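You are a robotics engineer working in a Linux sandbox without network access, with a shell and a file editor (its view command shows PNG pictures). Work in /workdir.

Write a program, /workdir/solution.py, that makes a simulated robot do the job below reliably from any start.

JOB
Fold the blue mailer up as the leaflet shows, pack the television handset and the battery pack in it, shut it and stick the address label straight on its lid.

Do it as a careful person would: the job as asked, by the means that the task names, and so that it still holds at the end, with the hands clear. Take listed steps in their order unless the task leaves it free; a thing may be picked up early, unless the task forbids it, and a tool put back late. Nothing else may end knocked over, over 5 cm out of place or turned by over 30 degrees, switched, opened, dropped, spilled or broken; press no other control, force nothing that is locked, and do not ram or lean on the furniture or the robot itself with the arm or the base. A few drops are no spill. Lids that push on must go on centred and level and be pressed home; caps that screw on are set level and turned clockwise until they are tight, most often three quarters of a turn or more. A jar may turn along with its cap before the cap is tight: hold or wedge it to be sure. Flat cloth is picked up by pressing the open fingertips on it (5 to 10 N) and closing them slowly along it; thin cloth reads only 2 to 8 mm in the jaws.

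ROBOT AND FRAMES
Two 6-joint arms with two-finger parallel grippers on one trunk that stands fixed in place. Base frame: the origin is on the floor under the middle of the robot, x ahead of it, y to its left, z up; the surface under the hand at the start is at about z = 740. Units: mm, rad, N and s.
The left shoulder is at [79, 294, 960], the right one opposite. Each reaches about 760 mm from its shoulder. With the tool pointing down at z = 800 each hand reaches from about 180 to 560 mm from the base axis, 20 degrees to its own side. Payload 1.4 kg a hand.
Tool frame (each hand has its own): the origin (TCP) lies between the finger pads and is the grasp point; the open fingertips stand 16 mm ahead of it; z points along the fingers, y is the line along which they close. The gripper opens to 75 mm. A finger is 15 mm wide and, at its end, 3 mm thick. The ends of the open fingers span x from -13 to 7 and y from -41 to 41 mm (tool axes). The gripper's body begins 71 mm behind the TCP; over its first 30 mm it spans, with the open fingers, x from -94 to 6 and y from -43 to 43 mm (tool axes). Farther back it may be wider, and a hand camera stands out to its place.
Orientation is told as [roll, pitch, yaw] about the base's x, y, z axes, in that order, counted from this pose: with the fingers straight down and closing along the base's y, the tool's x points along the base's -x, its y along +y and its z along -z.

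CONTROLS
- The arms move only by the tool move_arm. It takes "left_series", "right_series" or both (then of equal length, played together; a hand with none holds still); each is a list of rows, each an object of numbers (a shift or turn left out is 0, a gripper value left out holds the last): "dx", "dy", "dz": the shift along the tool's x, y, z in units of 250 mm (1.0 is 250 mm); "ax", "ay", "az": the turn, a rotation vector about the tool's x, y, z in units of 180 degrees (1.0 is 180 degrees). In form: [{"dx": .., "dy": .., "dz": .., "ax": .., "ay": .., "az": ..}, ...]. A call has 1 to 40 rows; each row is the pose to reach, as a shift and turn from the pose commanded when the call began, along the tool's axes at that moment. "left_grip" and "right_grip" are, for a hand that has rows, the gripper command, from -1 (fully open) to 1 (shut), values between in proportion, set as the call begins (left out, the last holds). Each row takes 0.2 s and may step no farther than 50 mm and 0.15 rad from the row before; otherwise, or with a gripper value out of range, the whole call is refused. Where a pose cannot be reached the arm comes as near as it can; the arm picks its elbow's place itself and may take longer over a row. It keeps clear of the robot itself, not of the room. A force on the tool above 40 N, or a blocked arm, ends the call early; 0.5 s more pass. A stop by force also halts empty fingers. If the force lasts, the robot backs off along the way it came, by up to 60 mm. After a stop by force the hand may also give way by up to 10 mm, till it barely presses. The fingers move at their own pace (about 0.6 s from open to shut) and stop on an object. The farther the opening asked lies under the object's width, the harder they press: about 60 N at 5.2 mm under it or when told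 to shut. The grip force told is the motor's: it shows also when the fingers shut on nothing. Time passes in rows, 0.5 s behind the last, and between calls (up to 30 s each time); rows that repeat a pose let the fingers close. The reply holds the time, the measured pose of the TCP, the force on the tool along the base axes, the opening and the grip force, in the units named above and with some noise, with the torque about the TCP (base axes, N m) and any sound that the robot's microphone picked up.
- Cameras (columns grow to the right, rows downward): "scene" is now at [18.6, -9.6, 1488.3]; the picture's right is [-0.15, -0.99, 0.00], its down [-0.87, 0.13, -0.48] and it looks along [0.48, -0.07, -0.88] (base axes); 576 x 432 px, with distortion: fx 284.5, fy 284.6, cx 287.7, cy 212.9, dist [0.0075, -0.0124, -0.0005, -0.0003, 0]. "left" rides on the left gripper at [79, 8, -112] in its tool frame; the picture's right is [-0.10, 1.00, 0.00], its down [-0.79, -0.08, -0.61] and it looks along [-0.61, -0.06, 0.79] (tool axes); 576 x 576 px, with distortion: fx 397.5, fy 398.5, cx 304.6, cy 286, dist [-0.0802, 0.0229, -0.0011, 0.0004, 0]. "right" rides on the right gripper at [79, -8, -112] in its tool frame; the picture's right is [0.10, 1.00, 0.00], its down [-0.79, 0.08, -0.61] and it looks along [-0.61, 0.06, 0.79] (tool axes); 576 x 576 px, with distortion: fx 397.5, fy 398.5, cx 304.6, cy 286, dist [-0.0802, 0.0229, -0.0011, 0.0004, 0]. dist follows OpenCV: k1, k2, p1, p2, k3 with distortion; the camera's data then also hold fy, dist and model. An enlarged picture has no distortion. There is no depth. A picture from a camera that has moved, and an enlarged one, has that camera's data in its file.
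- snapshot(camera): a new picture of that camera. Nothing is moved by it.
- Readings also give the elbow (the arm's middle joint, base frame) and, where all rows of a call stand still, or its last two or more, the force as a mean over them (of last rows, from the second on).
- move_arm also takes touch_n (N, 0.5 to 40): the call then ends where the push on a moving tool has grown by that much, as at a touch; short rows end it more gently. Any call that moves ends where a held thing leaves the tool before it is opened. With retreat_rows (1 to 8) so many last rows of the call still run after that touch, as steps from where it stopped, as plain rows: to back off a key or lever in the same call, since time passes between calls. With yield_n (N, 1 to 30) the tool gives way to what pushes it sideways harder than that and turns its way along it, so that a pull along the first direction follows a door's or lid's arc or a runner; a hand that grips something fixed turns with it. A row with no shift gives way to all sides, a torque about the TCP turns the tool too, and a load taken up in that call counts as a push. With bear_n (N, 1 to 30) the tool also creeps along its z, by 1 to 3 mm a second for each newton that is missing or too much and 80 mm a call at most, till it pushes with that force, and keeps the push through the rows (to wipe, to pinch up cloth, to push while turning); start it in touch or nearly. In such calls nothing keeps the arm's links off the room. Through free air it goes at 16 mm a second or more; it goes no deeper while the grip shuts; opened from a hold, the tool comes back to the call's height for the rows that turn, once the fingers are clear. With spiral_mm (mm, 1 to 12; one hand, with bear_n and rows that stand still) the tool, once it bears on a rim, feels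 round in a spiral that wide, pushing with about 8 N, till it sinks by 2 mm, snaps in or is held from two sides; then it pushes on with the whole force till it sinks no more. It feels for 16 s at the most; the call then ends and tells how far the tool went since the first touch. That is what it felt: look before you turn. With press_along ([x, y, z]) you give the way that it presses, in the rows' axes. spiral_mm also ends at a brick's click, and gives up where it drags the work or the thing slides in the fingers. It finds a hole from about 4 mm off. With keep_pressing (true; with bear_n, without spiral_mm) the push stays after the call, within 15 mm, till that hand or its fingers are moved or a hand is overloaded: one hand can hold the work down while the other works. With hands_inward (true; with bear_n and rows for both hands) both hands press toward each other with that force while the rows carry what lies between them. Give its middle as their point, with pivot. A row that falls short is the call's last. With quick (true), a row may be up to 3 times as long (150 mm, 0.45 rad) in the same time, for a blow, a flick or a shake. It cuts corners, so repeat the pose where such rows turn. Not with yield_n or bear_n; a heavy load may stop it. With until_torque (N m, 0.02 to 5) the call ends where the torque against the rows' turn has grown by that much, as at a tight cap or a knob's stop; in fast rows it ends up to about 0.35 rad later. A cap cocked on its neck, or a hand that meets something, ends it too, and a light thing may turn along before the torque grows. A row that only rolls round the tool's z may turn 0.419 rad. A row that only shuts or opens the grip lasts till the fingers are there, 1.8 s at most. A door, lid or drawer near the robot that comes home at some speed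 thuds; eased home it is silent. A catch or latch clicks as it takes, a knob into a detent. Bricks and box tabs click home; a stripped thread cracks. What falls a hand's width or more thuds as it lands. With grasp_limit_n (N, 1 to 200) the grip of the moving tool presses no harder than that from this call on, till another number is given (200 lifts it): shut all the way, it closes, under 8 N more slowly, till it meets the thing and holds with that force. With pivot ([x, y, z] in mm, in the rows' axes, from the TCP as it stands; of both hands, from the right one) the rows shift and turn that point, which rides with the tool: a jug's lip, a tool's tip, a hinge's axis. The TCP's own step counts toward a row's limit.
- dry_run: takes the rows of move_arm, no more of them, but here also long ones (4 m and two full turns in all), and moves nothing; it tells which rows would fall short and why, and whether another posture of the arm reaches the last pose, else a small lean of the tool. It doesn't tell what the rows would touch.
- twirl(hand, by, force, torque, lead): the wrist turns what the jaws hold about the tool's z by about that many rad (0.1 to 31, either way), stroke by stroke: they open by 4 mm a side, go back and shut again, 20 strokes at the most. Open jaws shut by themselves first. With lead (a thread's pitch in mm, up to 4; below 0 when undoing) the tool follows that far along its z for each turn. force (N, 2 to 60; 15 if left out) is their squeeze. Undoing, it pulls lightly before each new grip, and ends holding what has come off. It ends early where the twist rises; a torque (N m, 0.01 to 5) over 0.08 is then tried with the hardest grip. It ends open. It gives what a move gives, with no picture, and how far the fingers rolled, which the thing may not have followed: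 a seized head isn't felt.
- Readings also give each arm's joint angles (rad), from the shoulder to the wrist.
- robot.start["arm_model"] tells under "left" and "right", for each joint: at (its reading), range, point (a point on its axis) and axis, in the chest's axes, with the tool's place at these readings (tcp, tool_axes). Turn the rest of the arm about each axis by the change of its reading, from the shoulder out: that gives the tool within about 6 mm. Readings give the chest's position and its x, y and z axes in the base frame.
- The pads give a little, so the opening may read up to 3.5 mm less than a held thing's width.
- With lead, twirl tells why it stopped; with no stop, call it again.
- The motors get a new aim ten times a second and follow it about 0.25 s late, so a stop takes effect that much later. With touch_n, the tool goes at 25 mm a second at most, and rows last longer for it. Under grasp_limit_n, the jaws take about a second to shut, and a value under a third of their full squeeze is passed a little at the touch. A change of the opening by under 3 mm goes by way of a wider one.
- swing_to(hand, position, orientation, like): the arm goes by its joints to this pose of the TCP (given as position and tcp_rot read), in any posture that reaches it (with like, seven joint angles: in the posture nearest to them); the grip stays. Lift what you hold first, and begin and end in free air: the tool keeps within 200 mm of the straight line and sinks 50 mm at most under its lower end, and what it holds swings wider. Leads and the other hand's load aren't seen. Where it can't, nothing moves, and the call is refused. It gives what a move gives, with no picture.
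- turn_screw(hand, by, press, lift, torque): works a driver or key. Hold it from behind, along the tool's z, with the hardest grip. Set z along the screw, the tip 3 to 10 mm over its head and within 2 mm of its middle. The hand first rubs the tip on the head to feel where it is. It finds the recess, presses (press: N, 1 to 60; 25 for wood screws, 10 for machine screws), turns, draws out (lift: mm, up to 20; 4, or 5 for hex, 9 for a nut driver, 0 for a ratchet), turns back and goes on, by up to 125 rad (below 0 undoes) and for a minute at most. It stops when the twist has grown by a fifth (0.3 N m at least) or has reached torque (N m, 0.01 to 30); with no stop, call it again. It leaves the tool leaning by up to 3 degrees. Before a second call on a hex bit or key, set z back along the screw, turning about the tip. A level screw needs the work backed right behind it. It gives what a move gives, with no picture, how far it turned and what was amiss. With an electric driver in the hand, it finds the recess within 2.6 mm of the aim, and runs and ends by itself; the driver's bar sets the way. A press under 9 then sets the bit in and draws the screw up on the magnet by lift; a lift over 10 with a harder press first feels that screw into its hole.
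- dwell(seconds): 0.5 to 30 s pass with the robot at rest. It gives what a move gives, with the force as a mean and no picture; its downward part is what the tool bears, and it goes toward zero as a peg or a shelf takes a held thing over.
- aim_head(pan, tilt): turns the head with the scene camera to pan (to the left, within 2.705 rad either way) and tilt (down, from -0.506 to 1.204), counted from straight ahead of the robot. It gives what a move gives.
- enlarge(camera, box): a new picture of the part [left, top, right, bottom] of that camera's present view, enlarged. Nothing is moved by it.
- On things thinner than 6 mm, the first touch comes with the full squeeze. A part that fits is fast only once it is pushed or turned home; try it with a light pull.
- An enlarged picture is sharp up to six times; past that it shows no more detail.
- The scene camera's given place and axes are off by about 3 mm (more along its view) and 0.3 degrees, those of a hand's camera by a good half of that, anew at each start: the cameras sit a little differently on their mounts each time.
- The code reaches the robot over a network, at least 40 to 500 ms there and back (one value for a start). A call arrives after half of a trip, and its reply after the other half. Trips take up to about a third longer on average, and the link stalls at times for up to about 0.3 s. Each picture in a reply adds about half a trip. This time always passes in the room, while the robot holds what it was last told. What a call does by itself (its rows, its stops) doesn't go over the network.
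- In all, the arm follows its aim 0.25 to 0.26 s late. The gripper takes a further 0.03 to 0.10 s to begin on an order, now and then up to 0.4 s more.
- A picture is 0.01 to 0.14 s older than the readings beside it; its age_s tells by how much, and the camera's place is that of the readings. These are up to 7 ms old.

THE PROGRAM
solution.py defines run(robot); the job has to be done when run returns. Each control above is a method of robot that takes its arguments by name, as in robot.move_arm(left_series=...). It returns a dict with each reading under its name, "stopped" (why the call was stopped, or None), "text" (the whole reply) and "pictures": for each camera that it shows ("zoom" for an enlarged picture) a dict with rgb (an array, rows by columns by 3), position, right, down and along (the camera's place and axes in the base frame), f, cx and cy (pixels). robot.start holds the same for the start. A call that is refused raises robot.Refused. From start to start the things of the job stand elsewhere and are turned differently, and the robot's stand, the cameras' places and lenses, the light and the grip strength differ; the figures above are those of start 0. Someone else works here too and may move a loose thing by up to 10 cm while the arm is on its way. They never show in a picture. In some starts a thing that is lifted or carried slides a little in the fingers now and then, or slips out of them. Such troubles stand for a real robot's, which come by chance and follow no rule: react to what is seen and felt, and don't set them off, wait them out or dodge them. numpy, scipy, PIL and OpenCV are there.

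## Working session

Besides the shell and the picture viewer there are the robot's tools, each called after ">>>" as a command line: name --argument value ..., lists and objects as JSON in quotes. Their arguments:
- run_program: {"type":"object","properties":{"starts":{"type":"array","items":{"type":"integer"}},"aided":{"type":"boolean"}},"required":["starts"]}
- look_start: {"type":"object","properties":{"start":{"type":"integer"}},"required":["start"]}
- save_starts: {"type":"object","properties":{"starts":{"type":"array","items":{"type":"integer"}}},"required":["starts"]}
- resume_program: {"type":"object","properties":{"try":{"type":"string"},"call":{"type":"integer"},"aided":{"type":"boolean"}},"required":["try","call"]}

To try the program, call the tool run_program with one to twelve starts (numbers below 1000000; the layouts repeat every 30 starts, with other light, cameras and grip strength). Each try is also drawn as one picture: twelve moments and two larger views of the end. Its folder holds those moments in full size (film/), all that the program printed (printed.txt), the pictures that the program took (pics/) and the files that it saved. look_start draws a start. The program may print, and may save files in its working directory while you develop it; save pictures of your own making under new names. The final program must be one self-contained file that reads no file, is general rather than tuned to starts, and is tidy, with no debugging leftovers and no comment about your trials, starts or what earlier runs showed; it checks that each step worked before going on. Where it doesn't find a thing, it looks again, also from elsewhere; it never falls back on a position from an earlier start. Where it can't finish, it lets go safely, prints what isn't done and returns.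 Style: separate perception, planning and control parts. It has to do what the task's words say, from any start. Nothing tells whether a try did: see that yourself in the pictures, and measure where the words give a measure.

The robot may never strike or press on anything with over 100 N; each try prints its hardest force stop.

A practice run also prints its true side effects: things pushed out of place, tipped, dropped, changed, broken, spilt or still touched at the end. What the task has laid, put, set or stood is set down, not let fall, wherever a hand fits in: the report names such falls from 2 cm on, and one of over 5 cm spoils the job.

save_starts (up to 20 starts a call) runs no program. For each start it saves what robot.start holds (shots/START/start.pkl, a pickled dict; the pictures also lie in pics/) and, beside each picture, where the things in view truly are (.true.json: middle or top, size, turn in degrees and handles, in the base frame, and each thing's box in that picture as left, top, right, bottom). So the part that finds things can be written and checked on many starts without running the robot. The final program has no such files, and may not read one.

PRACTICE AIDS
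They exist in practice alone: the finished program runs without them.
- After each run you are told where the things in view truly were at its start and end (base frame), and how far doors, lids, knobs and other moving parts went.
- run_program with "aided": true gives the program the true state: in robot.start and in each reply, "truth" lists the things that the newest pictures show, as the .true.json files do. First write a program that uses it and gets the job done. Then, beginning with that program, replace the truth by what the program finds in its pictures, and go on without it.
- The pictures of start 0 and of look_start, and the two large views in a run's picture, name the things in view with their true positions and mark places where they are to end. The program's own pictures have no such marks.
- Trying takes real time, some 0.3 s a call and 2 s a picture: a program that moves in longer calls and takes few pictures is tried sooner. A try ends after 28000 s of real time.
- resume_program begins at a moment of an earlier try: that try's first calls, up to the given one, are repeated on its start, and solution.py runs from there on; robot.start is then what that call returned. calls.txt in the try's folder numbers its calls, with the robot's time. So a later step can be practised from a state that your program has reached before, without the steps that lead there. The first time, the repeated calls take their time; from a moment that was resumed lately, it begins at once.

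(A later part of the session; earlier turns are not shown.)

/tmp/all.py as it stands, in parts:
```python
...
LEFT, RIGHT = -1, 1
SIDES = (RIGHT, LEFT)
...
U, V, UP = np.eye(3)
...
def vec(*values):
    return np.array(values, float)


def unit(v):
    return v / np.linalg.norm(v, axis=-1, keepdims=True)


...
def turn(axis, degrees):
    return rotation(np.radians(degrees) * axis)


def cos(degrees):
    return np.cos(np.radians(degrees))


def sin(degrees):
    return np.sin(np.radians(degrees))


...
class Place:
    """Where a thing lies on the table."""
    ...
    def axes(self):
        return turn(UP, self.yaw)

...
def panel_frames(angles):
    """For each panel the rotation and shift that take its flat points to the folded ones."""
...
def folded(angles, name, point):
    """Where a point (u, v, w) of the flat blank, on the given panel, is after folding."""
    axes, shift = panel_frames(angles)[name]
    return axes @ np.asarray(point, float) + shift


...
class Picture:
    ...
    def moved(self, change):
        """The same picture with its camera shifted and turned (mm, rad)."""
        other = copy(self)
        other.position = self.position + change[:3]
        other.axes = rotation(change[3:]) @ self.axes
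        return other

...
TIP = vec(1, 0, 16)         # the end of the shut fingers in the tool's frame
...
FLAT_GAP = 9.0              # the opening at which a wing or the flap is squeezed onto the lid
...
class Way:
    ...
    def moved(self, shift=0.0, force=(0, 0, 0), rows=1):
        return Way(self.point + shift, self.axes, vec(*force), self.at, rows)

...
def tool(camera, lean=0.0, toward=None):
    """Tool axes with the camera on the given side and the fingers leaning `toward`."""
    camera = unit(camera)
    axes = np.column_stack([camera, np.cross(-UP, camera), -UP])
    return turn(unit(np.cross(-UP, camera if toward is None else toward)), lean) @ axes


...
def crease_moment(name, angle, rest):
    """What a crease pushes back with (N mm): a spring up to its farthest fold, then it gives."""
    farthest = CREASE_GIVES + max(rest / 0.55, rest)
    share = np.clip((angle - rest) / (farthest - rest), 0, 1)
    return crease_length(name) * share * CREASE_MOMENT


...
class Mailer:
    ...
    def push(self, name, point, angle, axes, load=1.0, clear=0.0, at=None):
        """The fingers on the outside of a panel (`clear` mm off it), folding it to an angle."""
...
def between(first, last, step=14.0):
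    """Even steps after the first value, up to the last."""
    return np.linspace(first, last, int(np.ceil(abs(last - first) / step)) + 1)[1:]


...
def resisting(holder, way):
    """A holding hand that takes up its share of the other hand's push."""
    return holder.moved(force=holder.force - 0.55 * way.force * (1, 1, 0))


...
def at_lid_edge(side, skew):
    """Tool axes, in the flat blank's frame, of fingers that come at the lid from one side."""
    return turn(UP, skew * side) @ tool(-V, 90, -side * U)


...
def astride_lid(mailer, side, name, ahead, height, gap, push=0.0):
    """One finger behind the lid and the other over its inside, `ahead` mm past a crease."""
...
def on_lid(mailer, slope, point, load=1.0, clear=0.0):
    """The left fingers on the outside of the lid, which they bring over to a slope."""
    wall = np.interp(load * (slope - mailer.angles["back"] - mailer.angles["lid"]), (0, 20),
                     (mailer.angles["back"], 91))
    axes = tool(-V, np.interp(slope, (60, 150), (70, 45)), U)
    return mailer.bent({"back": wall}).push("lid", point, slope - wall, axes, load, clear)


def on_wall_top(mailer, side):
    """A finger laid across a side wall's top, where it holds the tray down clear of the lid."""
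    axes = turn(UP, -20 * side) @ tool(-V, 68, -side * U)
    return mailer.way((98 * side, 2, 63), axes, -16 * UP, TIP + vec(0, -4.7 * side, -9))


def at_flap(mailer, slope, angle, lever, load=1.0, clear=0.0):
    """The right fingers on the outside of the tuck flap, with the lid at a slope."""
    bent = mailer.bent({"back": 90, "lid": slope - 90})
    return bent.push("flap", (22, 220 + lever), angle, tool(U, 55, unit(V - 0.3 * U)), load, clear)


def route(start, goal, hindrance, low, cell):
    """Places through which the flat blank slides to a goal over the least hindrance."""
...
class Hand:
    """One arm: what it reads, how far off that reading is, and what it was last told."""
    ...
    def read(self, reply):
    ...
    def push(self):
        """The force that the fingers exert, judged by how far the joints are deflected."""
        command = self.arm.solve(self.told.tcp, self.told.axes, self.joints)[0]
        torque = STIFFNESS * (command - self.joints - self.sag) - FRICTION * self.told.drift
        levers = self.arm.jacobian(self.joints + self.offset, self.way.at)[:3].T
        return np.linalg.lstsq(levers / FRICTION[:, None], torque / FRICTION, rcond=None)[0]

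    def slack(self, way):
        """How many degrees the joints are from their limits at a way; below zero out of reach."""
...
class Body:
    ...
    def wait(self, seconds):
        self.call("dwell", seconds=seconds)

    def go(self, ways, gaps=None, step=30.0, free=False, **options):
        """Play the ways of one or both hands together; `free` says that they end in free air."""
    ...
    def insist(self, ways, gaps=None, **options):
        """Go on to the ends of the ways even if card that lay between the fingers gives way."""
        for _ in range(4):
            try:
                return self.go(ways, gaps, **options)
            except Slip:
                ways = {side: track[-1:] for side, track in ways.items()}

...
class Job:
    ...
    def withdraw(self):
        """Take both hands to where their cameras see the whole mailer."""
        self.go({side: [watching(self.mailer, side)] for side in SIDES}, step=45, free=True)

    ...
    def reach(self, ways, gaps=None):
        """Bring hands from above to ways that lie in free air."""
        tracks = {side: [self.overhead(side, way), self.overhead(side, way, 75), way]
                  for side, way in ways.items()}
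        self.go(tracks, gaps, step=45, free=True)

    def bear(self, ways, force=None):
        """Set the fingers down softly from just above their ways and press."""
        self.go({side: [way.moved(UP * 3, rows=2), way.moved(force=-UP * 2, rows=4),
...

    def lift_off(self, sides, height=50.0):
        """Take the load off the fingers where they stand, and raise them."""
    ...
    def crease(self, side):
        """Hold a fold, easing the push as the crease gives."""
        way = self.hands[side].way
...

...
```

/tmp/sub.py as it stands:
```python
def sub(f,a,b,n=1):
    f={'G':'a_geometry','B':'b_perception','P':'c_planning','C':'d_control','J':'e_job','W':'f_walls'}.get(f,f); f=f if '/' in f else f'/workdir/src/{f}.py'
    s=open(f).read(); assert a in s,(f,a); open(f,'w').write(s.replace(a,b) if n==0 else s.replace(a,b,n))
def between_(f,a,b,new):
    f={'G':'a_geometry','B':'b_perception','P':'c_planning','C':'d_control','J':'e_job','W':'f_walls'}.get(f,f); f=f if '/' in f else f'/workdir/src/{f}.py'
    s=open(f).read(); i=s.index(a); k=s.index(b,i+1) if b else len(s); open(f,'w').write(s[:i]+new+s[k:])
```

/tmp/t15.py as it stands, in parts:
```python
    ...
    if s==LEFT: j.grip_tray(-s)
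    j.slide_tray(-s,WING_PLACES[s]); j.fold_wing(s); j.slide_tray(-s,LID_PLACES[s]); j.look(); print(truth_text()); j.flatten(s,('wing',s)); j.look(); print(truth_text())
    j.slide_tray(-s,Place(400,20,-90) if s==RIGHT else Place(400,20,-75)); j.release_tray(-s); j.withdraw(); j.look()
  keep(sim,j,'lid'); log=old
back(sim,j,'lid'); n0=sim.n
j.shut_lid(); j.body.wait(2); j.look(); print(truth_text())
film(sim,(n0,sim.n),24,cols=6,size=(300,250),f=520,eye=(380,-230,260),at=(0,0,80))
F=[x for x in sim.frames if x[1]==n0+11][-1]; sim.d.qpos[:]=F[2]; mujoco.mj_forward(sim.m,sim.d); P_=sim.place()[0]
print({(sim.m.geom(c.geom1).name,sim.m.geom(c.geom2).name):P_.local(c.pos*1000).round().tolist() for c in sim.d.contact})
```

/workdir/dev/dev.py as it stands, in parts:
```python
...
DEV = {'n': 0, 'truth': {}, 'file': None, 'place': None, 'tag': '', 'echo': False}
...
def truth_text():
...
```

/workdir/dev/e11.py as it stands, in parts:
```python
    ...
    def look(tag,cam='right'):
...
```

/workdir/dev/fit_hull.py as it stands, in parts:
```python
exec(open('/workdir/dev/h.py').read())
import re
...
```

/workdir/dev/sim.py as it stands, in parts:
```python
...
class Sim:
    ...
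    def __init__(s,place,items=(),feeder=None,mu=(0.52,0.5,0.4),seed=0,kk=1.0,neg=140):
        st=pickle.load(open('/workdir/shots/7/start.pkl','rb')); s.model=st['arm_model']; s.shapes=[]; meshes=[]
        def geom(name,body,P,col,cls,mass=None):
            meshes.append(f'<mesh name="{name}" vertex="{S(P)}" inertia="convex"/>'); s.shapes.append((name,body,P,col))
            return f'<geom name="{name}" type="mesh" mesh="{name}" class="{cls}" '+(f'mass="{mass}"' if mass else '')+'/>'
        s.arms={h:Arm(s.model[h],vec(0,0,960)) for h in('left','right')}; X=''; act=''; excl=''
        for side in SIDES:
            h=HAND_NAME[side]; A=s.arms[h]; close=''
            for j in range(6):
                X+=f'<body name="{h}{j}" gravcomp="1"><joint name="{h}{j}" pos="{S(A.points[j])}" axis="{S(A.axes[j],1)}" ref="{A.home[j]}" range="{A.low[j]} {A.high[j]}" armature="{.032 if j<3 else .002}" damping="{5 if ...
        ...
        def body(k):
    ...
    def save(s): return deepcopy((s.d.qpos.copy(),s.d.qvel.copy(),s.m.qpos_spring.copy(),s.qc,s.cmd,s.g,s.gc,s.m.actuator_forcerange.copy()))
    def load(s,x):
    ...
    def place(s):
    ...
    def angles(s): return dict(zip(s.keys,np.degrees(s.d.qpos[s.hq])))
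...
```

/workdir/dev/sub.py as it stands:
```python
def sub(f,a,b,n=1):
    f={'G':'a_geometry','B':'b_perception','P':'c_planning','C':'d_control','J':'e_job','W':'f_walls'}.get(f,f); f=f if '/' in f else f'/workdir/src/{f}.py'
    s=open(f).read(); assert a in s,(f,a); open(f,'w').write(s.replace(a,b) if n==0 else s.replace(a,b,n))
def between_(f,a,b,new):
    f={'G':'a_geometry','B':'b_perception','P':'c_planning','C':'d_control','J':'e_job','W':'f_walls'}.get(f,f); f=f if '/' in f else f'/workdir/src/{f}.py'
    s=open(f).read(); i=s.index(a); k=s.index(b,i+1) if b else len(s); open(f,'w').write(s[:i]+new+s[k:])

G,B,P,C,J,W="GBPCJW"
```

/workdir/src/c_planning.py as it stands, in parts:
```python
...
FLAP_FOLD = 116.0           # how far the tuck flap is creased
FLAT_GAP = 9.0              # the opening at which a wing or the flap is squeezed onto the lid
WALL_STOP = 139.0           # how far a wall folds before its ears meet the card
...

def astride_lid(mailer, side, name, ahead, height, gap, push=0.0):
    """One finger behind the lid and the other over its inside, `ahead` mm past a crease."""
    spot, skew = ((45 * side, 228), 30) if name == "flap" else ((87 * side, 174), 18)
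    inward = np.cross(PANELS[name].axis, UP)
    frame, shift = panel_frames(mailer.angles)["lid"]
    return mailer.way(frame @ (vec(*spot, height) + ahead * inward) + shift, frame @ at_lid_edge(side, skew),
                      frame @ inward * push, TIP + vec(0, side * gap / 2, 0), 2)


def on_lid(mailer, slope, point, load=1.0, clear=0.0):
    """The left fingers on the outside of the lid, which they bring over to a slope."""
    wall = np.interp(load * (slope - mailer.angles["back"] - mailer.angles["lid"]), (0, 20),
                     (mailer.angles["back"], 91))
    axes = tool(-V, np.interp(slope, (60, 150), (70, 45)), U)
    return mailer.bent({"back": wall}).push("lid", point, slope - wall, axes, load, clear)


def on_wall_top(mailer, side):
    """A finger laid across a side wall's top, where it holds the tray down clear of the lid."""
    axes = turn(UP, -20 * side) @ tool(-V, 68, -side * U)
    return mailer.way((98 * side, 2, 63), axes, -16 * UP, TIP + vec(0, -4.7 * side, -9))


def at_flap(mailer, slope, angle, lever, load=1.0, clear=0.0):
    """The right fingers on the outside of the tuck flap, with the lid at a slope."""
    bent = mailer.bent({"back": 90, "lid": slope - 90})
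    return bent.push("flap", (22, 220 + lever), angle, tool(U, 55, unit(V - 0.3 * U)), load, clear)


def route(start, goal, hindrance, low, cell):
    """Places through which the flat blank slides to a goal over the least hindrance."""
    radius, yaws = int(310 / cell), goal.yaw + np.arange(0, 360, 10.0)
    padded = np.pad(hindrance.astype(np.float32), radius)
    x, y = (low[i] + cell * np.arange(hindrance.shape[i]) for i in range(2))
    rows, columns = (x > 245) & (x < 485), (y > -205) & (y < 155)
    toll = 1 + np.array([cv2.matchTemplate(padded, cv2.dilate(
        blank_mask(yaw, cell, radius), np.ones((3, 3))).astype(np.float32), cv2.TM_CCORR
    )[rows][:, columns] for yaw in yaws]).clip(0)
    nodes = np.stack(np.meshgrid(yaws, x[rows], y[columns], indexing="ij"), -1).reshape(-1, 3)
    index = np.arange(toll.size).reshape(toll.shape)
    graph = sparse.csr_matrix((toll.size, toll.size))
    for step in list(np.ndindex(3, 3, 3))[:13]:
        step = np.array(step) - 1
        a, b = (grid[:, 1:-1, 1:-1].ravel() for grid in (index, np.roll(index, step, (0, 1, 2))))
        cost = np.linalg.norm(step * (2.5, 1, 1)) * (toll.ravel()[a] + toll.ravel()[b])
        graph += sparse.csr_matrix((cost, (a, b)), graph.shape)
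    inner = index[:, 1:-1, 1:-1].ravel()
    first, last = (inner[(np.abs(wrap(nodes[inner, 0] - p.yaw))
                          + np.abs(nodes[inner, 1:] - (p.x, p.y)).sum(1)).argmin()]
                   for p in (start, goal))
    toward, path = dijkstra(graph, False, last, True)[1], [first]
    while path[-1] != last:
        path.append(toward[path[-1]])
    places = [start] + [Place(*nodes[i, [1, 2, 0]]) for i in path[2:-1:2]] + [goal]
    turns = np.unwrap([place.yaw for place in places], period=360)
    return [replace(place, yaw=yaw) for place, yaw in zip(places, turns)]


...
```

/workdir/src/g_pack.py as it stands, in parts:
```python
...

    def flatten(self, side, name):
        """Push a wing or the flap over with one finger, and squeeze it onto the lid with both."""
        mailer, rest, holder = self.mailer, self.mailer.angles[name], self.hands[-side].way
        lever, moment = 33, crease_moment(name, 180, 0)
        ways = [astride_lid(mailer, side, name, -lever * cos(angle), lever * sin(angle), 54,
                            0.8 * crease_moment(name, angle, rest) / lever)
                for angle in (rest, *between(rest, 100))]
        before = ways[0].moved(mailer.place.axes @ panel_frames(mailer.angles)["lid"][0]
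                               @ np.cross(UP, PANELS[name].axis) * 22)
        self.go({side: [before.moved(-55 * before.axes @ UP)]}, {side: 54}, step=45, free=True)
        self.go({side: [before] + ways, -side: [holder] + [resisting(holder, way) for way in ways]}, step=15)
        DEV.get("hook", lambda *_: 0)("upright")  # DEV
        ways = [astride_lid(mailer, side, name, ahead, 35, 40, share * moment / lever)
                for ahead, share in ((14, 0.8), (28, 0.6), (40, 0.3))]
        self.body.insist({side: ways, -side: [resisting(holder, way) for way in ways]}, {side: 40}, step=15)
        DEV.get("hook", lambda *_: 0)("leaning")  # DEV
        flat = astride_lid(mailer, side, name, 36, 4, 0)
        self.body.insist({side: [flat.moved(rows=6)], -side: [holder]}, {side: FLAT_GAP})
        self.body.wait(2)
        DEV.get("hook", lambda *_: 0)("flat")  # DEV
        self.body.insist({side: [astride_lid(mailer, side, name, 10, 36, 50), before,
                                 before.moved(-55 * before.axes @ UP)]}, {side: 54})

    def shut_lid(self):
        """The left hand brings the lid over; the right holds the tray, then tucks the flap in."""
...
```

>>> resume_program --try "076_start19" --call 402 --aided true

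```text
start 19: the program ran to its end; ended at 1061 s after 93 calls; force stops 0; side effects: none; picture: runs/077_start19/film.png
truly, at the start (base frame, mm): blue mailer middle [344.0, -33.0, 741.0], turned -100.0 degrees; television handset middle [586.0, 404.0, 749.0], turned -23.0 degrees; blue mailer inside top [348.0, -34.0, 743.0], turned -100.0 degrees; battery pack middle [577.0, 236.0, 748.0], turned 178.0 degrees; address label middle [426.0, -299.0, 815.0], turned -80.0 degrees; blue mailer right outer wall middle [321.0, -160.0, 741.0], turned to -0.0 degrees (shut 90.0, open 0.0); blue mailer right front ear middle [241.0, -135.0, 741.0], turned to -0.0 degrees (shut 90.0, open 0.0); blue mailer right wall top middle [315.0, -193.0, 741.0], turned to 0.0 degrees (shut 90.0, open 0.0); blue mailer front wall middle [261.0, -18.0, 741.0], turned to -0.0 degrees (shut 90.0, open 0.0); blue mailer right back ear middle [405.0, -165.0, 741.0], turned to 0.0 degrees (shut 90.0, open 0.0); blue mailer right inner wall middle [310.0, -226.0, 741.0], turned to 0.0 degrees (shut 90.0, open 0.0); blue mailer back wall middle [427.0, -48.0, 741.0], turned to -0.0 degrees (shut 90.0, open 0.0); blue mailer left front ear middle [283.0, 98.0, 741.0], turned to -0.0 degrees (shut 90.0, open 0.0); blue mailer left inner wall middle [379.0, 160.0, 741.0], turned to 0.0 degrees (shut 90.0, open 0.0); blue mailer left wall top middle [373.0, 127.0, 741.0], turned to 0.0 degrees (shut 90.0, open 0.0); blue mailer left outer wall middle [367.0, 94.0, 741.0], turned to -0.0 degrees (shut 90.0, open 0.0)
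truly, at the end (base frame, mm): blue mailer middle [329.0, -7.0, 741.0], turned -57.0 degrees; television handset middle [351.0, 2.0, 752.0], turned -59.0 degrees; blue mailer inside top [333.0, -5.0, 743.0], turned -57.0 degrees; battery pack middle [307.0, -15.0, 751.0], turned -58.0 degrees; address label middle [426.0, -299.0, 815.0], turned -80.0 degrees; label feeder middle [465.0, -292.0, 777.0], turned -80.0 degrees; blue mailer right wall top middle [381.0, -87.0, 803.0], turned to 85.5 degrees (shut 90.0, open 0.0); blue mailer left lid wing middle [305.0, 77.0, 853.0], turned to 98.9 degrees (shut 90.0, open 0.0); blue mailer right lid wing middle [396.0, -62.0, 853.0], turned to 100.4 degrees (shut 90.0, open 0.0); blue mailer right front ear middle [353.0, -105.0, 773.0], turned to 89.5 degrees (shut 90.0, open 0.0); blue mailer right outer wall middle [383.0, -89.0, 772.0], turned to 89.6 degrees (shut 90.0, open 0.0); blue mailer right inner wall middle [379.0, -83.0, 773.0], turned to 93.8 degrees (shut 90.0, open 0.0); blue mailer left wall top middle [277.0, 73.0, 803.0], turned to 79.6 degrees (shut 90.0, open 0.0); blue mailer left back ear middle [302.0, 89.0, 770.0], turned to 89.5 degrees (shut 90.0, open 0.0); blue mailer left outer wall middle [276.0, 76.0, 772.0], turned to 89.6 degrees (shut 90.0, open 0.0); blue mailer left inner wall middle [280.0, 70.0, 774.0], turned to 99.7 degrees (shut 90.0, open 0.0)
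truly, parts that move: blue mailer right outer wall turns from 90 (shut) to 0 (open) degrees: -0 at the start, -0 to 90.3 on the way, 89.6 at the end; blue mailer right front ear turns from 90 (shut) to 0 (open) degrees: -0 at the start, -0 to 89.8 on the way, 89.5 at the end; blue mailer right wall top turns from 90 (shut) to 0 (open) degrees: 0 at the start, 0 to 86.6 on the way, 85.5 at the end; blue mailer front wall turns from 90 (shut) to 0 (open) degrees: -0 at the start, -0 to 84.3 on the way, 84.2 at the end; blue mailer right back ear turns from 90 (shut) to 0 (open) degrees: 0 at the start, 0 to 89.8 on the way, 89.5 at the end; blue mailer right inner wall turns from 90 (shut) to 0 (open) degrees: 0 at the start, 0 to 98 on the way, 93.8 at the end; blue mailer back wall turns from 90 (shut) to 0 (open) degrees: -0 at the start, -0 to 91.3 on the way, 91.3 at the end; blue mailer left front ear turns from 90 (shut) to 0 (open) degrees: -0 at the start, -0 to 89.6 on the way, 89.4 at the end
ck wing1 437
ck wing-1 471
ck end 495
```

```bash
cd /workdir; cut -c1-200 runs/077*/log.txt | sed 's/ plan\[[^]]*\]\[[^]]*\]//g'
```

```text
restored right [-0.7  0.6  0.1]
restored left [-0.6 -0.7  0.3]
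[406] slide_tray<run t=886 |l[-120   41   38] P[-0.4 -0.1 -0.7] g9 box(399,48,-93,t1) F=84 B=84 L=-36 Ri=97 Lfe=89 Lbe=89 Lo=90 Lt=80 Li=100
[407] fold_wing<run t=889 |r[157  77 133] P[0.6 0.3 0.9] g46 box(399,49,-93,t1)
[408] fold_wing<run t=890 |r[109  95 116] P[ 0.4 -0.   0.2] g46
[409] fold_wing<run t=892 |r[108  92 114] P[ 0.4 -0.1  0.1] g14 box(400,49,-93,t1)
   NEAR {'arms': (-2, 10, '2[-173,-79,-72]>5[-44,-3,-216]')}
[410] fold_wing<run t=896 |r[ 78  84 125] P[ 0.2 -0.6  0.8] g2 box(401,49,-93,t1) L=-34 Rw=109 Lfe=90 Lbe=90
[411] fold_wing<run t=901 box(401,50,-93,t1)
   NEAR {'arms': (-4, 0, '2[-173,-79,-72]>5[-44,-3,-216]')}
[412] fold_wing<run t=903 |r[ 99  87 123] P[ 0.8 -0.9  0.8] g2 |l[-95  -9  38] P[-0.3 -0.7  0.3] g9 Rw=57
[413] fold_wing<run t=905 |r[ 99  86 123] P[ 0.4 -0.4  0.1] g18
[414] fold_wing<run t=906 |r[135  48 168] P[ 0.4 -0.4  0.5] g18
[415] slide_tray<run t=909 |r[137  48 169] P[-1.   0.9 -1.3] g18 |l[-107   40   36] P[-0.4 -1.6  1. ] g9 box(405,70,-122,t0)
## turned box(405,70,-122,t0) F=84 B=84 L=-34 T=63 Rfe=89? Rbe=89? Rw=57 Ro=90? Rt=83? Ri=97? Lfe=90 Lbe=90 Lo=90 Lt=80 Li=100
[419] flatten<run t=913 |r[181 107 119] P[-1.9  0.3  0.7] g54
[420] flatten<run t=917 |r[ 78  96 112] P[-0.9  0.1 -0.3] g54 |l[-94  -9  36] P[ 1.1 -1.2  0.8] g9 Rw=104
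[421] insist<flatten t=919 |r[ 44  88 119] P[ 0.1  0.3 -0.4] g40 box(405,71,-122,t0) L=-36 Rw=136
[422] insist<flatten t=922 |r[ 48  99 113] P[ 1.7 -0.4  0.2] g12 |l[-96  -9  37] P[ 0.  -0.6 -0.6] g9
      > stopped in row 7 (right hand): the held thing left the tool; the commanded pose is now the measured one box(404,71,-122,t0) T=33 Rw=167 Lbe=89
[423] insist<flatten t=924 |r[ 49  98 111] P[ 0.7 -0.3 -0.2] g9 |l[-95 -11  37] P[ 0.1 -0.9 -0.3] g9 box(402,72,-122,t0) T=25 Rw=172 Lbe=90 Li=101
[424] flatten<run t=927
[425] insist<flatten t=929 |r[180 111 120] P[-1.3 -0.2  0.3] g54 L=-37 Rw=101
## flat box(402,72,-122,t0) F=84 B=84 L=-37 T=25? Rfe=89? Rbe=89 Rw=101 Ro=90? Rt=83? Ri=97? Lfe=90 Lbe=90 Lo=90 Lt=80 Li=101
[429] slide_tray<run t=933 |l[-32 -33  38] P[-0.4  0.2 -1.7] g9 box(399,23,-91,t1)
## wing1 box(399,23,-91,t0) F=84? B=84? L=-37? T=25? Rfe=89 Rbe=89 Rw=101? Ro=90 Rt=83 Ri=97 Lfe=89 Lbe=89 Lo=90 Lt=79 Li=100
=== checkpoint wing1 at call 437
[441] slide_tray<run t=953 |r[147  -1  38] P[ 0.4 -0.1 -0.8] g9 box(401,-29,-87,t1) Li=100
[442] fold_wing<run t=955 |l[-162   90  121] P[ 0.  -0.   0.2] g46 box(401,-30,-87,t1) Ri=98
[443] fold_wing<run t=957 |l[-113  106  103] P[ 0.2  0.2 -0.3] g46
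[444] fold_wing<run t=960 |l[-109   92  114] P[ 0.2 -0.2 -0.8] g2 box(401,-30,-87,t0) Rfe=90 Rbe=90 Lw=27
[445] fold_wing<run t=963 |r[ 96 -10  38] P[ 0.4 -0.8  0.3] g9 |l[-76  84 124] P[-0.2  0.2  0.6] g3 box(402,-31,-87,t0) T=43 Rfe=89 Rbe=89 Lw=108
[446] fold_wing<run t=968 Lw=109
[447] fold_wing<run t=971 |l[-100   87  123] P[-0.2 -0.3  0.2] g3 box(402,-32,-87,t0) L=-36 Rfe=90 Rbe=90 Lw=57
[448] fold_wing<run t=972 |l[-102   87  121] P[ 0.7  0.4 -1.1] g19 Rfe=89 Rbe=89
[449] fold_wing<run t=974 |l[-138   47  167] P[ 0.7  0.5 -1.2] g19
[450] slide_tray<run t=976 |r[109  39  37] P[-0.2 -0.1 -1.4] g9 box(405,-53,-58,t0) Rfe=90 Rbe=90
## turned box(405,-53,-58,t0) F=84 B=84 L=-36? T=43 Rfe=90 Rbe=90 Rw=101 Ro=90 Rt=83 Ri=98 Lfe=89? Lbe=89? Lw=57 Lo=90? Lt=79? Li=100?
[454] flatten<run t=980 |l[-181  111  116] P[3.1 0.6 1.4] g54
[455] flatten<run t=984 |r[ 91 -10  37] P[-0.9 -0.2 -1.1] g9 |l[-78  99 111] P[ 0.3  0.2 -0.1] g54 Lw=106
[456] insist<flatten t=987 |l[-43  92 119] P[ 0.3  0.2 -0.6] g40 box(405,-54,-58,t0) L=-37 T=44 Lw=134
[457] insist<flatten t=989 |l[-46 101 111] P[-2.4 -0.3 -0.5] g8 box(402,-52,-57,t0) L=-36 T=16 Rfe=89 Rbe=89 Lw=172
[458] flatten<run t=992
[459] insist<flatten t=994 |l[-178  113  117] P[-1.3 -0.7 -1.2] g54 box(403,-52,-57,t0) Rt=82 Lw=100
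## flat box(403,-52,-57,t0) F=84 B=84 L=-36? T=16? Rfe=89 Rbe=89 Rw=101 Ro=90 Rt=82 Ri=98 Lfe=89? Lbe=89 Lw=100 Lo=90? Lt=79? Li=100?
[463] slide_tray<run t=998 |r[23  6 37] P[-0.5 -0.7  0.2] g9 box(407,23,-75,t0) Rfe=90 Rbe=90 Lw=99
## wing-1 box(407,23,-75,t0) F=84? B=84? L=-36? T=16? Rfe=89 Rbe=89 Rw=101 Ro=90 Rt=82 Ri=97 Lfe=89 Lbe=89 Lw=99? Lo=90 Lt=79 Li=100
=== checkpoint wing-1 at call 471
[472] shut_lid<run t=1010 |l[-98 140  92] P[0.1 0.5 0.6] g0 L=-38 T=34 Rfe=89
[475] shut_lid<run t=1021 |l[-16   3 111] P[-0.5 -1.5 -1.6] g0 B=91 L=48 T=35 Rfe=90 Rbe=90 Rt=87 Ri=94 Lt=80
## over box(407,23,-75,t0) F=84? B=91 L=48 T=35 Rfe=90 Rbe=90 Rw=101 Ro=90 Rt=87 Ri=94 Lfe=89? Lbe=89? Lw=99 Lo=90? Lt=80 Li=100?
[478] shut_lid<run t=1029 |r[ 13 -47 167] P[ 0.4 -0.  -0.3] g0 |l[-19  -4 108] P[-0.5 -0.6 -0.5] g0 box(362,10,-68,t0) L=16 Rw=100 Lbe=90
[479] shut_lid<run t=1034 |r[ 17 -31 104] P[-0.  -0.9  1.1] g0 box(361,10,-68,t0)
## pushed box(361,10,-68,t0) F=84 B=91 L=16 T=35 Rfe=90? Rbe=90? Rw=100 Ro=90 Rt=86 Ri=94 Lfe=89? Lbe=90 Lw=99 Lo=90? Lt=80 Li=100?
[481] shut_lid<run t=1036 |r[ 18 -32  99] P[ 0.1 -0.3  0.5] g0 |l[-23 -16  80] P[-0.8 -0.4  0.1] g0 box(345,3,-63,t0) L=14
## tucked box(345,3,-63,t0) F=84? B=91 L=14 T=35 Rfe=90? Rbe=90 Rw=100 Ro=90? Rt=86 Ri=94 Lfe=89? Lbe=90 Lw=99 Lo=90? Lt=80 Li=100
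[483] shut_lid<run t=1039 |r[ 18 -79  88] P[ 0.  -0.2  0.2] g0 |l[-24 -17  71] P[-0.9 -0.6  0.2] g0 box(342,2,-62,t0)
[484] shut_lid<run t=1041 |l[-40 -31  30] P[-1.5 -0.6  0.5] g0 box(332,-4,-58,t0) L=12
## shut box(332,-4,-58,t0) F=84 B=91 L=12 T=35 Rfe=90? Rbe=90? Rw=100 Ro=90? Rt=86 Ri=94? Lfe=89? Lbe=90 Lw=99 Lo=90 Lt=80 Li=100
[486] shut_lid<run t=1047
[488] run<run t=1053 box(329,-6,-57,t0)
## after box(329,-6,-57,t0) F=84 B=91 L=12 T=35 Rfe=90? Rbe=90? Rw=100 Ro=90? Rt=86 Ri=94 Lfe=89? Lbe=90 Lw=99 Lo=90? Lt=80 Li=100
## end box(329,-7,-57,t0) F=84? B=91? L=12? T=35? Rfe=90 Rbe=90 Rw=100 Ro=90 Rt=86 Ri=94 Lfe=89? Lbe=90 Lw=99 Lo=90 Lt=80 Li=100
=== checkpoint end at call 495
real time 346
```

```bash
cd /workdir; ls runs/077*/film runs/077*/pics/*.png | tr '\n' ' ' | sed 's#runs/077_start19/pics/##g'; python3 - <<'E'
from PIL import Image
import glob
P=sorted(glob.glob('/workdir/runs/077*/pics/*zoom.png'))[-7:-3]; F=sorted(glob.glob('/workdir/runs/077*/film/*'))[-4:]
ims=[Image.open(p).convert('RGB').resize((440,330)) for p in P+F]
S=Image.new('RGB',(1760,660))
for i,im in enumerate(ims): S.paste(im,(i%4*440,i//4*330))
S.save('/workdir/pics/s.png'); print(P,F)
E
```

```text
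482_zoom.png 483_zoom.png 484_right.png 492_zoom.png 493_zoom.png 494_right.png 499_zoom.png 500_zoom.png 501_right.png 502_left.png 518_zoom.png 519_zoom.png 520_left.png 527_zoom.png 528_zoom.png 529_left.png 535_zoom.png 536_zoom.png 537_right.png 538_left.png 544_zoom.png 548_zoom.png 550_zoom.png 553_zoom.png 558_zoom.png 560_zoom.png 561_zoom.png 562_right.png 563_left.png  runs/077_start19/film: 00_806s.png 01_849s.png 02_849s.png 03_896s.png 04_896s.png 05_946s.png 06_946s.png 07_998s.png 08_998s.png 09_1053s.png 10_1053s.png 11_1061s.png ['/workdir/runs/077_start19/pics/544_zoom.png', '/workdir/runs/077_start19/pics/548_zoom.png', '/workdir/runs/077_start19/pics/550_zoom.png', '/workdir/runs/077_start19/pics/553_zoom.png'] ['/workdir/runs/077_start19/film/08_998s.png', '/workdir/runs/077_start19/film/09_1053s.png', '/workdir/runs/077_start19/film/10_1053s.png', '/workdir/runs/077_start19/film/11_1061s.png']
```

View /workdir/pics/s.png

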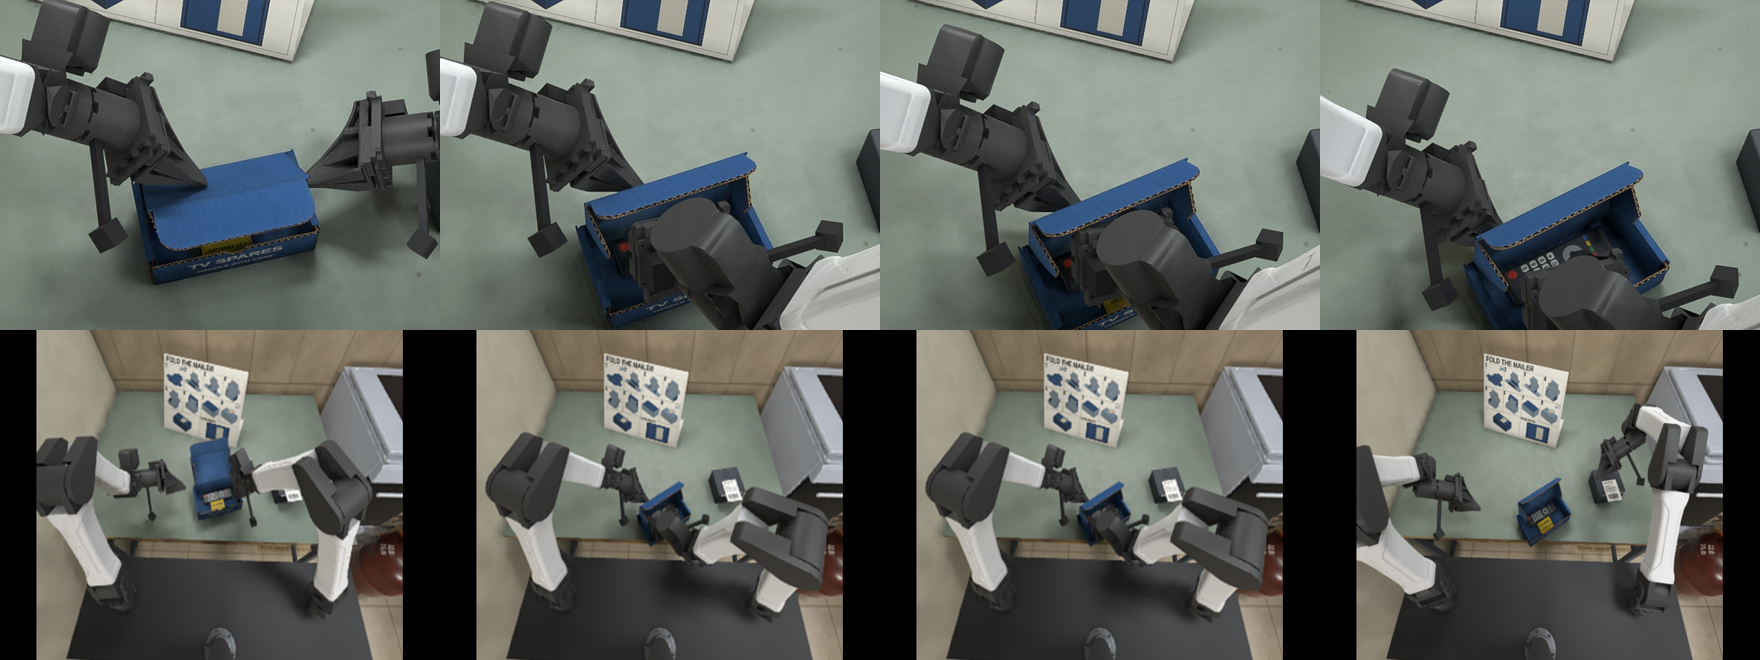

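```bash
cd /workdir; python3 - <<'E'
exec(open('/workdir/dev/sub.py').read())
K='/workdir/src/g_pack.py'
between_(P,'def astride_lid','def on_lid(','''def astride_lid(mailer, side, ahead, height, gap, push=0.0):
    """One finger behind the lid and the other over its inside, `ahead` mm past a wing's crease."""
    frame, shift = panel_frames(mailer.angles)["lid"]
    return mailer.way(frame @ vec((87 - ahead) * side, 165, height) + shift, frame @ at_lid_edge(side, 16),
                      -side * U * push, TIP + vec(0, side * gap / 2, 0), 2)


''')
between_(P,'def at_flap(','def route(','''def astride_flap(mailer, slope, angle, lever, lean, load=1.0, clear=0.0):
    """The right hand's front finger on the tuck flap and its other finger over the lid."""
    bent = mailer.bent({"back": 90, "lid": slope - 90})
    return bent.push("flap", (22, 220 + lever), angle, tool(U, lean, V), load, clear,
                     TIP + vec(0, TUCK_GAP / 2, 0))


''')
sub(P,'def on_wall_top(mailer, side):','def on_wall_top(mailer, side, v):')
sub(P,'(98 * side, 2, 63)','(98 * side, v, 63)')
sub(P,'FLAT_GAP = 9.0              # the opening at which a wing or the flap is squeezed onto the lid','FLAT_GAP = 13.0             # the opening at which a wing is squeezed onto the lid\nTUCK_GAP = 40.0             # the opening at which the fingers straddle the flap\'s crease')
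between_(K,'    def flatten',None,'''    def flatten_wing(self, side):
        """Push a wing over with one finger, and squeeze it onto the lid with both."""
        mailer, name, holder = self.mailer, ("wing", side), self.hands[-side].way
        lever, rest = 33, mailer.angles[name]
        ways = [astride_lid(mailer, side, -lever * cos(angle), lever * sin(angle), 54,
                            0.6 * crease_moment(name, angle, rest) / lever)
                for angle in (rest, *between(rest, 100))]
        before = ways[0].moved(mailer.place.axes @ U * side * 22)
        outside = before.moved(-55 * before.axes @ UP)
        self.go({side: [outside]}, {side: 54}, step=45, free=True)
        self.go({side: [before] + ways, -side: [holder] + [resisting(holder, way) for way in ways]}, step=15)
        ways = [astride_lid(mailer, side, ahead, 33, 38, push) for ahead, push in ((14, 2), (32, 1.3))]
        self.body.insist({side: ways, -side: [resisting(holder, way) for way in ways]}, {side: 38}, step=15)
        self.body.insist({side: [astride_lid(mailer, side, 28, 1, 0).moved(rows=12)], -side: [holder]},
                         {side: FLAT_GAP})
        self.body.insist({side: [astride_lid(mailer, side, 10, 36, 50), before, outside]}, {side: 54})

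    def hold_tray(self, side, v):
        holder = on_wall_top(self.mailer, side, v)
        self.reach({side: holder.moved(UP * 14)}, {side: 0})
        self.bear({side: holder})
        return holder

    def crease_lid(self):
        """Bring the lid down with its wings inside and its flap outside, so that it stays low."""
        mailer, spot = self.mailer, (-18, 188)
        slope = mailer.angles["back"] + mailer.angles["lid"]
        start = on_lid(mailer, slope, spot, 0, 30)
        self.go({LEFT: [start.moved(mailer.place.axes @ U * -80)]}, {LEFT: 0}, step=45, free=True)
        self.hold_tray(RIGHT, 2)
        self.go({LEFT: [start] + [on_lid(mailer, a, spot) for a in between(slope, 171)]}, step=15)
        DEV.get("hook", lambda *_: 0)("over")  # DEV
        self.body.wait(12)
        clear = on_lid(mailer, 118, spot, 0, 6)
        self.go({LEFT: [on_lid(mailer, 150, spot, 0.4), on_lid(mailer, 130, spot, 0), clear,
                        clear.moved(-70 * clear.axes @ UP)]}, step=20)
        self.lift_off([RIGHT], 15)

    def tuck_flap(self):
        """One hand guides the flap in behind the front wall, the other holds and then presses."""
        mailer, rest = self.mailer, self.mailer.angles["flap"]
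        slope = max(mailer.angles["back"] + mailer.angles["lid"] + 3, 128)
        before = astride_flap(mailer, slope, rest, 42, 35, 0, 20)
        self.go({RIGHT: [before.moved(mailer.place.axes @ vec(60, 0, 30)), before]}, {RIGHT: TUCK_GAP},
                step=45, free=True)
        holder = self.hold_tray(LEFT, -12)
        ways = [astride_flap(mailer, np.interp(angle, (rest, 110), (slope, 140)), angle, 40,
                             np.interp(angle, (60, 110), (35, 22))) for angle in between(rest, 110, 10)]
        self.go({RIGHT: ways, LEFT: [resisting(holder, way) for way in ways]}, step=8)
        DEV.get("hook", lambda *_: 0)("pushed")  # DEV
        self.go({RIGHT: [astride_flap(mailer, *way) for way in
                         ((147, 112, 38, 25), (154, 110, 36, 29), (160, 103, 29, 26, 0.6))]}, step=4)
        DEV.get("hook", lambda *_: 0)("tucked")  # DEV
        self.lift_off([LEFT], 45)
        spot = (-48, 185)
        self.go({LEFT: [on_lid(mailer, 158, spot, 0, 14), on_lid(mailer, 161, spot).moved(rows=3)]}, step=20)
        way = self.hands[RIGHT].way
        self.go({RIGHT: [way.moved(mailer.place.axes @ vec(0, -8, 8)), way.moved(mailer.place.axes @ vec(20, -25, 60))],
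                 LEFT: [on_lid(mailer, 162, spot)]})
        self.go({LEFT: [on_lid(mailer, 172, spot, 1.5), on_lid(mailer, 180, spot, 4)]}, step=4)
        DEV.get("hook", lambda *_: 0)("shut")  # DEV
        self.body.wait(10)
        self.lift_off([LEFT])
''')
E
python3 - <<'E'
s=open('/tmp/t15.py').read()
s=s.replace("j.flatten(s,('wing',s))","j.flatten_wing(s)").replace("j.shut_lid();","j.crease_lid(); j.withdraw(); j.look(); print(truth_text()); j.tuck_flap();")
open('/tmp/t15.py','w').write(s[:s.index("F=[x for")])
E
time python3 /tmp/t15.py x 2>&1 | cut -c1-260 | tail -n +5
```

```text
[6] crease_lid<<module> t=8 |r[232 -40 130] P[-0.9 -0.2 -0.8] g26 |l[-97 146  79] P[-1.   0.1  0.3] g-0 box(403,18,-76,t0) T=65 Rw=102 Lw=102
[9] crease_lid<<module> t=20 |r[89 16 63] P[  1.7  -2.9 -15.6] g-0 |l[-12  -8  84] P[-0.  -1.  -3.7] g-0 box(410,12,-70,t0) B=91 L=74 Rw=133 Ro=89 Rt=92 Ri=88   L.body>flap:0 L.f+0>lid:6 L.f-0>lid:2 L.f-2>lid:2 L.f-3>lid:1,flap:0 R.f+0>wingR:4 R.f-0>topR:20
[10] crease_lid<<module> t=32 |l[-12  -8  82] P[-0.9 -1.2 -3. ] g-0 box(413,11,-68,t0) L=76 Rw=140 Ri=89   L.f+0>lid:5 R.f+0>wingR:4 R.f-0>topR:26
[11] crease_lid<<module> t=34 |l[-75  44 174] P[ 1.1 -0.2 -0.7] g-0 box(415,10,-68,t0) B=88 L=42 Rw=106 Rt=91   L.f+0>lid:4 R.f+0>wingR:3 R.f-0>topR:18 R.f-1>topR:1
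[13] withdraw<<module> t=38 |r[235 -38 133] P[-2.2 -0.5 -2. ] g-0 |l[-231  -40  130] P[ 1.7 -0.3 -1.3] g-0 box(416,9,-68,t0) L=43 Rw=102 Ro=90 Rt=90 Ri=90
[14] aided_look<<module>
box(416,9,-68,t0) F=84 B=88 L=43 T=65 Rfe=89 Rbe=89 Rw=102 Ro=90 Rt=90 Ri=90 Lfe=89 Lbe=89 Lw=102 Lo=90 Lt=90 Li=90
[15] tuck_flap<<module> t=43 |r[ 19 -49 157] P[ 0.7  1.5 -2.2] g40
[18] tuck_flap<<module> t=52 |r[ 23  -4 138] P[ -0.2   5.9 -11.5] g40 box(422,11,-65,t0) B=78 L=44 T=87 Rt=89 Lbe=88 Lo=89   L.f+0>topL:16 R.f+0>flap:1 R.f-0>flap:14
[19] tuck_flap<<module> t=54 |r[ 22  10 139] P[ -0.8   5.3 -14.2] g40 box(423,11,-64,t0) B=77 L=39 T=104 Rbe=88 Ro=89   L.f+0>topL:18 R.f+0>flap:2 R.f-0>flap:14
   NEAR {'arms': (6, 3, '5[24,-106,-93]>4[-118,0,-165]')}
[21] tuck_flap<<module> t=59 |r[ 19 -13  93] P[-0.2  0.4 -0.1] g40 |l[-46  -6  88] P[ 0.  0. -0.] g-0 box(487,4,-52,t0) B=91 L=61 T=69 Rbe=89 Ro=90 Rt=90 Lbe=89 Lo=90   L.f+0>lid:3 L.f-0>lid:1,wingL:1 R.f-0>flap:3
[22] tuck_flap<<module> t=60 |r[ 43 -55 143] P[-0.1 -0.  -0.1] g40 |l[-49  -9  81] P[-0.4 -0.3 -0.3] g-0 B=88 L=43 T=65   R.f-0>flap:1
[23] tuck_flap<<module> t=63 |l[-80 -31  23] P[-0.3 -0.2 -0.3] g-0
[24] tuck_flap<<module> t=73
[26] <module> t=77
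[27] aided_look<<module>
box(487,4,-52,t0) F=84 B=88 L=43 T=65 Rfe=89 Rbe=89 Rw=102 Ro=90 Rt=90 Ri=90 Lfe=89 Lbe=89 Lw=102 Lo=90 Lt=90 Li=90
real	0m23.982s
user	0m23.613s
sys	0m0.277s
```

```bash
cd /workdir; python3 - <<'E'
exec(open('/workdir/dev/sub.py').read())
K='/workdir/src/g_pack.py'
between_(P,'def astride_flap(','def route(','''def astride_flap(mailer, slope, angle, lever, load=1.0, press=0.0):
    """The right hand's front fingertip on the tuck flap and its other fingertip on the lid."""
    angles = {"back": 90, "lid": slope - 90, "flap": angle}
    frames = panel_frames(angles)
    front, corner = folded(angles, "flap", (22, 220 + lever, 0)), folded(angles, "lid", (22, 220, 0))
    along = -frames["lid"][0] @ V
    foot = corner + along * ((front - corner) @ along)
    back = foot + along * np.sqrt(TUCK_GAP ** 2 - np.sum((front - foot) ** 2))
    across = unit(front - back)
    force = frames["lid"][0] @ UP * press
    if load:
        force += frames["flap"][0] @ UP * load * crease_moment("flap", angle, mailer.angles["flap"]) / lever
    return mailer.way((front + back) / 2, np.column_stack([U, across, np.cross(U, across)]), force)


''')
sub(P,'TUCK_GAP = 40.0','TUCK_GAP = 56.0')
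between_(K,'        slope = max(mailer.angles["back"] + mailer',None,'''        slope = mailer.angles["back"] + mailer.angles["lid"]
        first = astride_flap(mailer, slope, rest, 34, 0)
        self.go({RIGHT: [first.moved(mailer.place.axes @ vec(70, 0, 45)), first.moved(-22 * first.axes @ UP)]},
                {RIGHT: TUCK_GAP}, step=45, free=True)
        holder = self.hold_tray(LEFT, -12)
        ways = [first] + [astride_flap(mailer, 140, angle, np.interp(angle, (60, 100), (36, 43)), 0.8, 0.5)
                          for angle in (rest, *between(rest, 110, 10))]
        self.go({RIGHT: ways, LEFT: [resisting(holder, way) for way in ways]}, step=8)
        DEV.get("hook", lambda *_: 0)("pushed")  # DEV
        self.go({RIGHT: [astride_flap(mailer, *way) for way in
                         ((147, 112, 42, 0.8, 1), (154, 110, 37, 0.7, 1.5), (160, 103, 28, 0.4, 2))]}, step=4)
        DEV.get("hook", lambda *_: 0)("tucked")  # DEV
        self.go({RIGHT: [astride_flap(mailer, *way) for way in ((166, 92, 18, 0, 3), (172, 85, 7, 0, 4))]}, step=4)
        self.lift_off([LEFT], 45)
        self.go({RIGHT: [astride_flap(mailer, 180, 80, 0, 0, 12).moved(force=-12 * UP, rows=8)]})
        DEV.get("hook", lambda *_: 0)("shut")  # DEV
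        self.body.wait(10)
        self.lift_off([RIGHT])
''')
E
sed -i "s/^back(sim,j,'lid'); n0=sim.n/back(sim,j,'lid'); j.crease_lid(); j.withdraw(); j.look(); print(truth_text()); n0=sim.n/; s/^j.crease_lid(); j.withdraw(); j.look(); print(truth_text()); j.tuck/j.tuck/; s/eye=(380,-230,260)/eye=(430,-130,200)/" /tmp/t15.py
sed -i "s/^back(sim,j,'lid'); j.crease/back(sim,j,'lid'); sim.set_angles({('wing',1):92,('wing',-1):92}); j.crease/" /tmp/t15.py
time python3 /tmp/t15.py x 2>&1 | cut -c1-260 | tail -n +6
```

```text
[9] crease_lid<<module> t=20 |r[89 16 63] P[  1.6  -2.8 -15.6] g-0 |l[-12  -7  85] P[ 0.2 -1.1 -4. ] g-0 box(409,13,-70,t0) B=91 L=73 Rw=129 Ro=89 Rt=92 Ri=88   L.f+0>lid:6 L.f-0>lid:2 L.f-2>lid:2 L.f-3>lid:2,flap:0 R.f+0>wingR:5 R.f-0>topR:26
[10] crease_lid<<module> t=32 |l[-12  -7  83] P[-0.7 -1.3 -3.3] g-0 box(413,12,-69,t0) L=75 Rw=136 Ri=89   L.f+0>lid:7 R.f+0>wingR:5 R.f-0>topR:26
[11] crease_lid<<module> t=34 |l[-75  44 174] P[ 1.1 -0.2 -0.7] g-0 box(415,10,-68,t0) B=89 L=42 Rw=106 Rt=91   L.f+0>lid:4 R.f+0>wingR:3 R.f-0>topR:17 R.f-1>topR:1
[13] withdraw<<module> t=38 |r[235 -38 133] P[-2.2 -0.5 -2. ] g-0 |l[-231  -40  130] P[ 1.7 -0.3 -1.3] g-0 B=87 Rw=92 Ro=90 Rt=90 Ri=90   R.f+0>wingR:0
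[14] aided_look<<module>
box(415,10,-68,t0) F=84 B=87 L=42 T=65 Rfe=89 Rbe=89 Rw=92 Ro=90 Rt=90 Ri=90 Lfe=89 Lbe=89 Lw=92 Lo=90 Lt=90 Li=90
Traceback (most recent call last):
  File "/tmp/t15.py", line 16, in <module>
    j.tuck_flap(); j.body.wait(2); j.look(); print(truth_text())
    ~~~~~~~~~~~^^
  File "/tmp/all.py", line 1740, in tuck_flap
    self.go({RIGHT: [first.moved(mailer.place.axes @ vec(70, 0, 45)), first.moved(-22 * first.axes @ UP)]},
    ~~~~~~~^^^^^^^^^^^^^^^^^^^^^^^^^^^^^^^^^^^^^^^^^^^^^^^^^^^^^^^^^^^^^^^^^^^^^^^^^^^^^^^^^^^^^^^^^^^^^^^^
  File "/tmp/all.py", line 1154, in go
    rows = self._rows(self._interpolated(ways, step))
  File "/tmp/all.py", line 1221, in _rows
    plans = {side: self.hands[side].plan(track) for side, track in ways.items()}
                   ~~~~~~~~~~~~~~~~~~~~~^^^^^^^
  File "/tmp/all.py", line 1113, in plan
    raise Setback(f"the {self.name} hand does not reach {way.point.round()}")
x.Setback: the right hand does not reach [ 423. -197.  876.]
real	0m9.930s
user	0m10.027s
sys	0m0.094s
```

```bash
cd /workdir; cat > /tmp/t14.py <<'E'
exec(open('/workdir/dev/h.py').read())
st=pickle.load(open('/workdir/shots/7/start.pkl','rb')); H={s:Hand(s,st) for s in SIDES}
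A={'back':88,'front':84,'lid':42,'flap':63}
for flip in(0,180):
  print('flip',flip)
  for x,y,yaw in[(400,20,-75),(370,0,-75),(350,0,-75),(350,0,-90),(350,-30,-75),(330,-20,-90),(370,-30,-90)]:
    m=Mailer(Place(x,y,yaw),A); f=astride_flap(m,128,63,34,0)
    W=[f.moved(-22*f.axes@UP),astride_flap(m,140,110,43),astride_flap(m,160,103,28),astride_flap(m,180,80,0)]
    m0=Mailer(m.place,{'back':84,'lid':-37})
    print((x,y,yaw),[round(H[RIGHT].slack(replace(w,axes=w.axes@turn(UP,flip)))) for w in W],'hold',[round(H[s].slack(on_wall_top(m,s,0))) for s in SIDES],'lid',[round(H[LEFT].slack(on_lid(m0,a,(-18,188)))) for a in(47,100,171)], np.degrees(np.arcsin((f.axes@UP)@m.place.axes@V)).round())
E
python3 /tmp/t14.py
```

```text
flip 0
(400, 20, -75) [-57, 35, 43, 31] hold [24, 18] lid [27, 39, 53] -19.0
(370, 0, -75) [-88, 40, 48, 37] hold [23, 8] lid [30, 41, 47] -19.0
(350, 0, -75) [-40, 42, 49, 39] hold [23, 2] lid [30, 42, 42] -19.0
(350, 0, -90) [-21, 38, 45, 37] hold [29, 29] lid [22, 34, 48] -19.0
(350, -30, -75) [-15, 44, 52, 42] hold [21, 1] lid [33, 45, 46] -19.0
(330, -20, -90) [1, 42, 48, 41] hold [24, 24] lid [24, 35, 50] -19.0
(370, -30, -90) [-21, 40, 47, 38] hold [28, 34] lid [24, 35, 50] -19.0
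flip 180
(400, 20, -75) [-65, 6, 5, 6] hold [24, 18] lid [27, 39, 53] -19.0
(370, 0, -75) [-21, 5, 4, 6] hold [23, 8] lid [30, 41, 47] -19.0
(350, 0, -75) [-6, 3, 2, 4] hold [23, 2] lid [30, 42, 42] -19.0
(350, 0, -90) [-17, -50, -55, -47] hold [29, 29] lid [22, 34, 48] -19.0
(350, -30, -75) [1, 7, 6, 8] hold [21, 1] lid [33, 45, 46] -19.0
(330, -20, -90) [-15, -50, -55, -46] hold [24, 24] lid [24, 35, 50] -19.0
(370, -30, -90) [-1, -30, -34, -27] hold [28, 34] lid [24, 35, 50] -19.0/tmp/all.py:923: RuntimeWarning: divide by zero encountered in divide
  force += frames["flap"][0] @ UP * load * crease_moment("flap", angle, mailer.angles["flap"]) / lever
/tmp/all.py:923: RuntimeWarning: invalid value encountered in divide
  force += frames["flap"][0] @ UP * load * crease_moment("flap", angle, mailer.angles["flap"]) / lever
/tmp/all.py:694: RuntimeWarning: invalid value encountered in matmul
  return Way(self.place.world(point), frame @ axes, frame @ vec(*force), vec(*at), rows)
```

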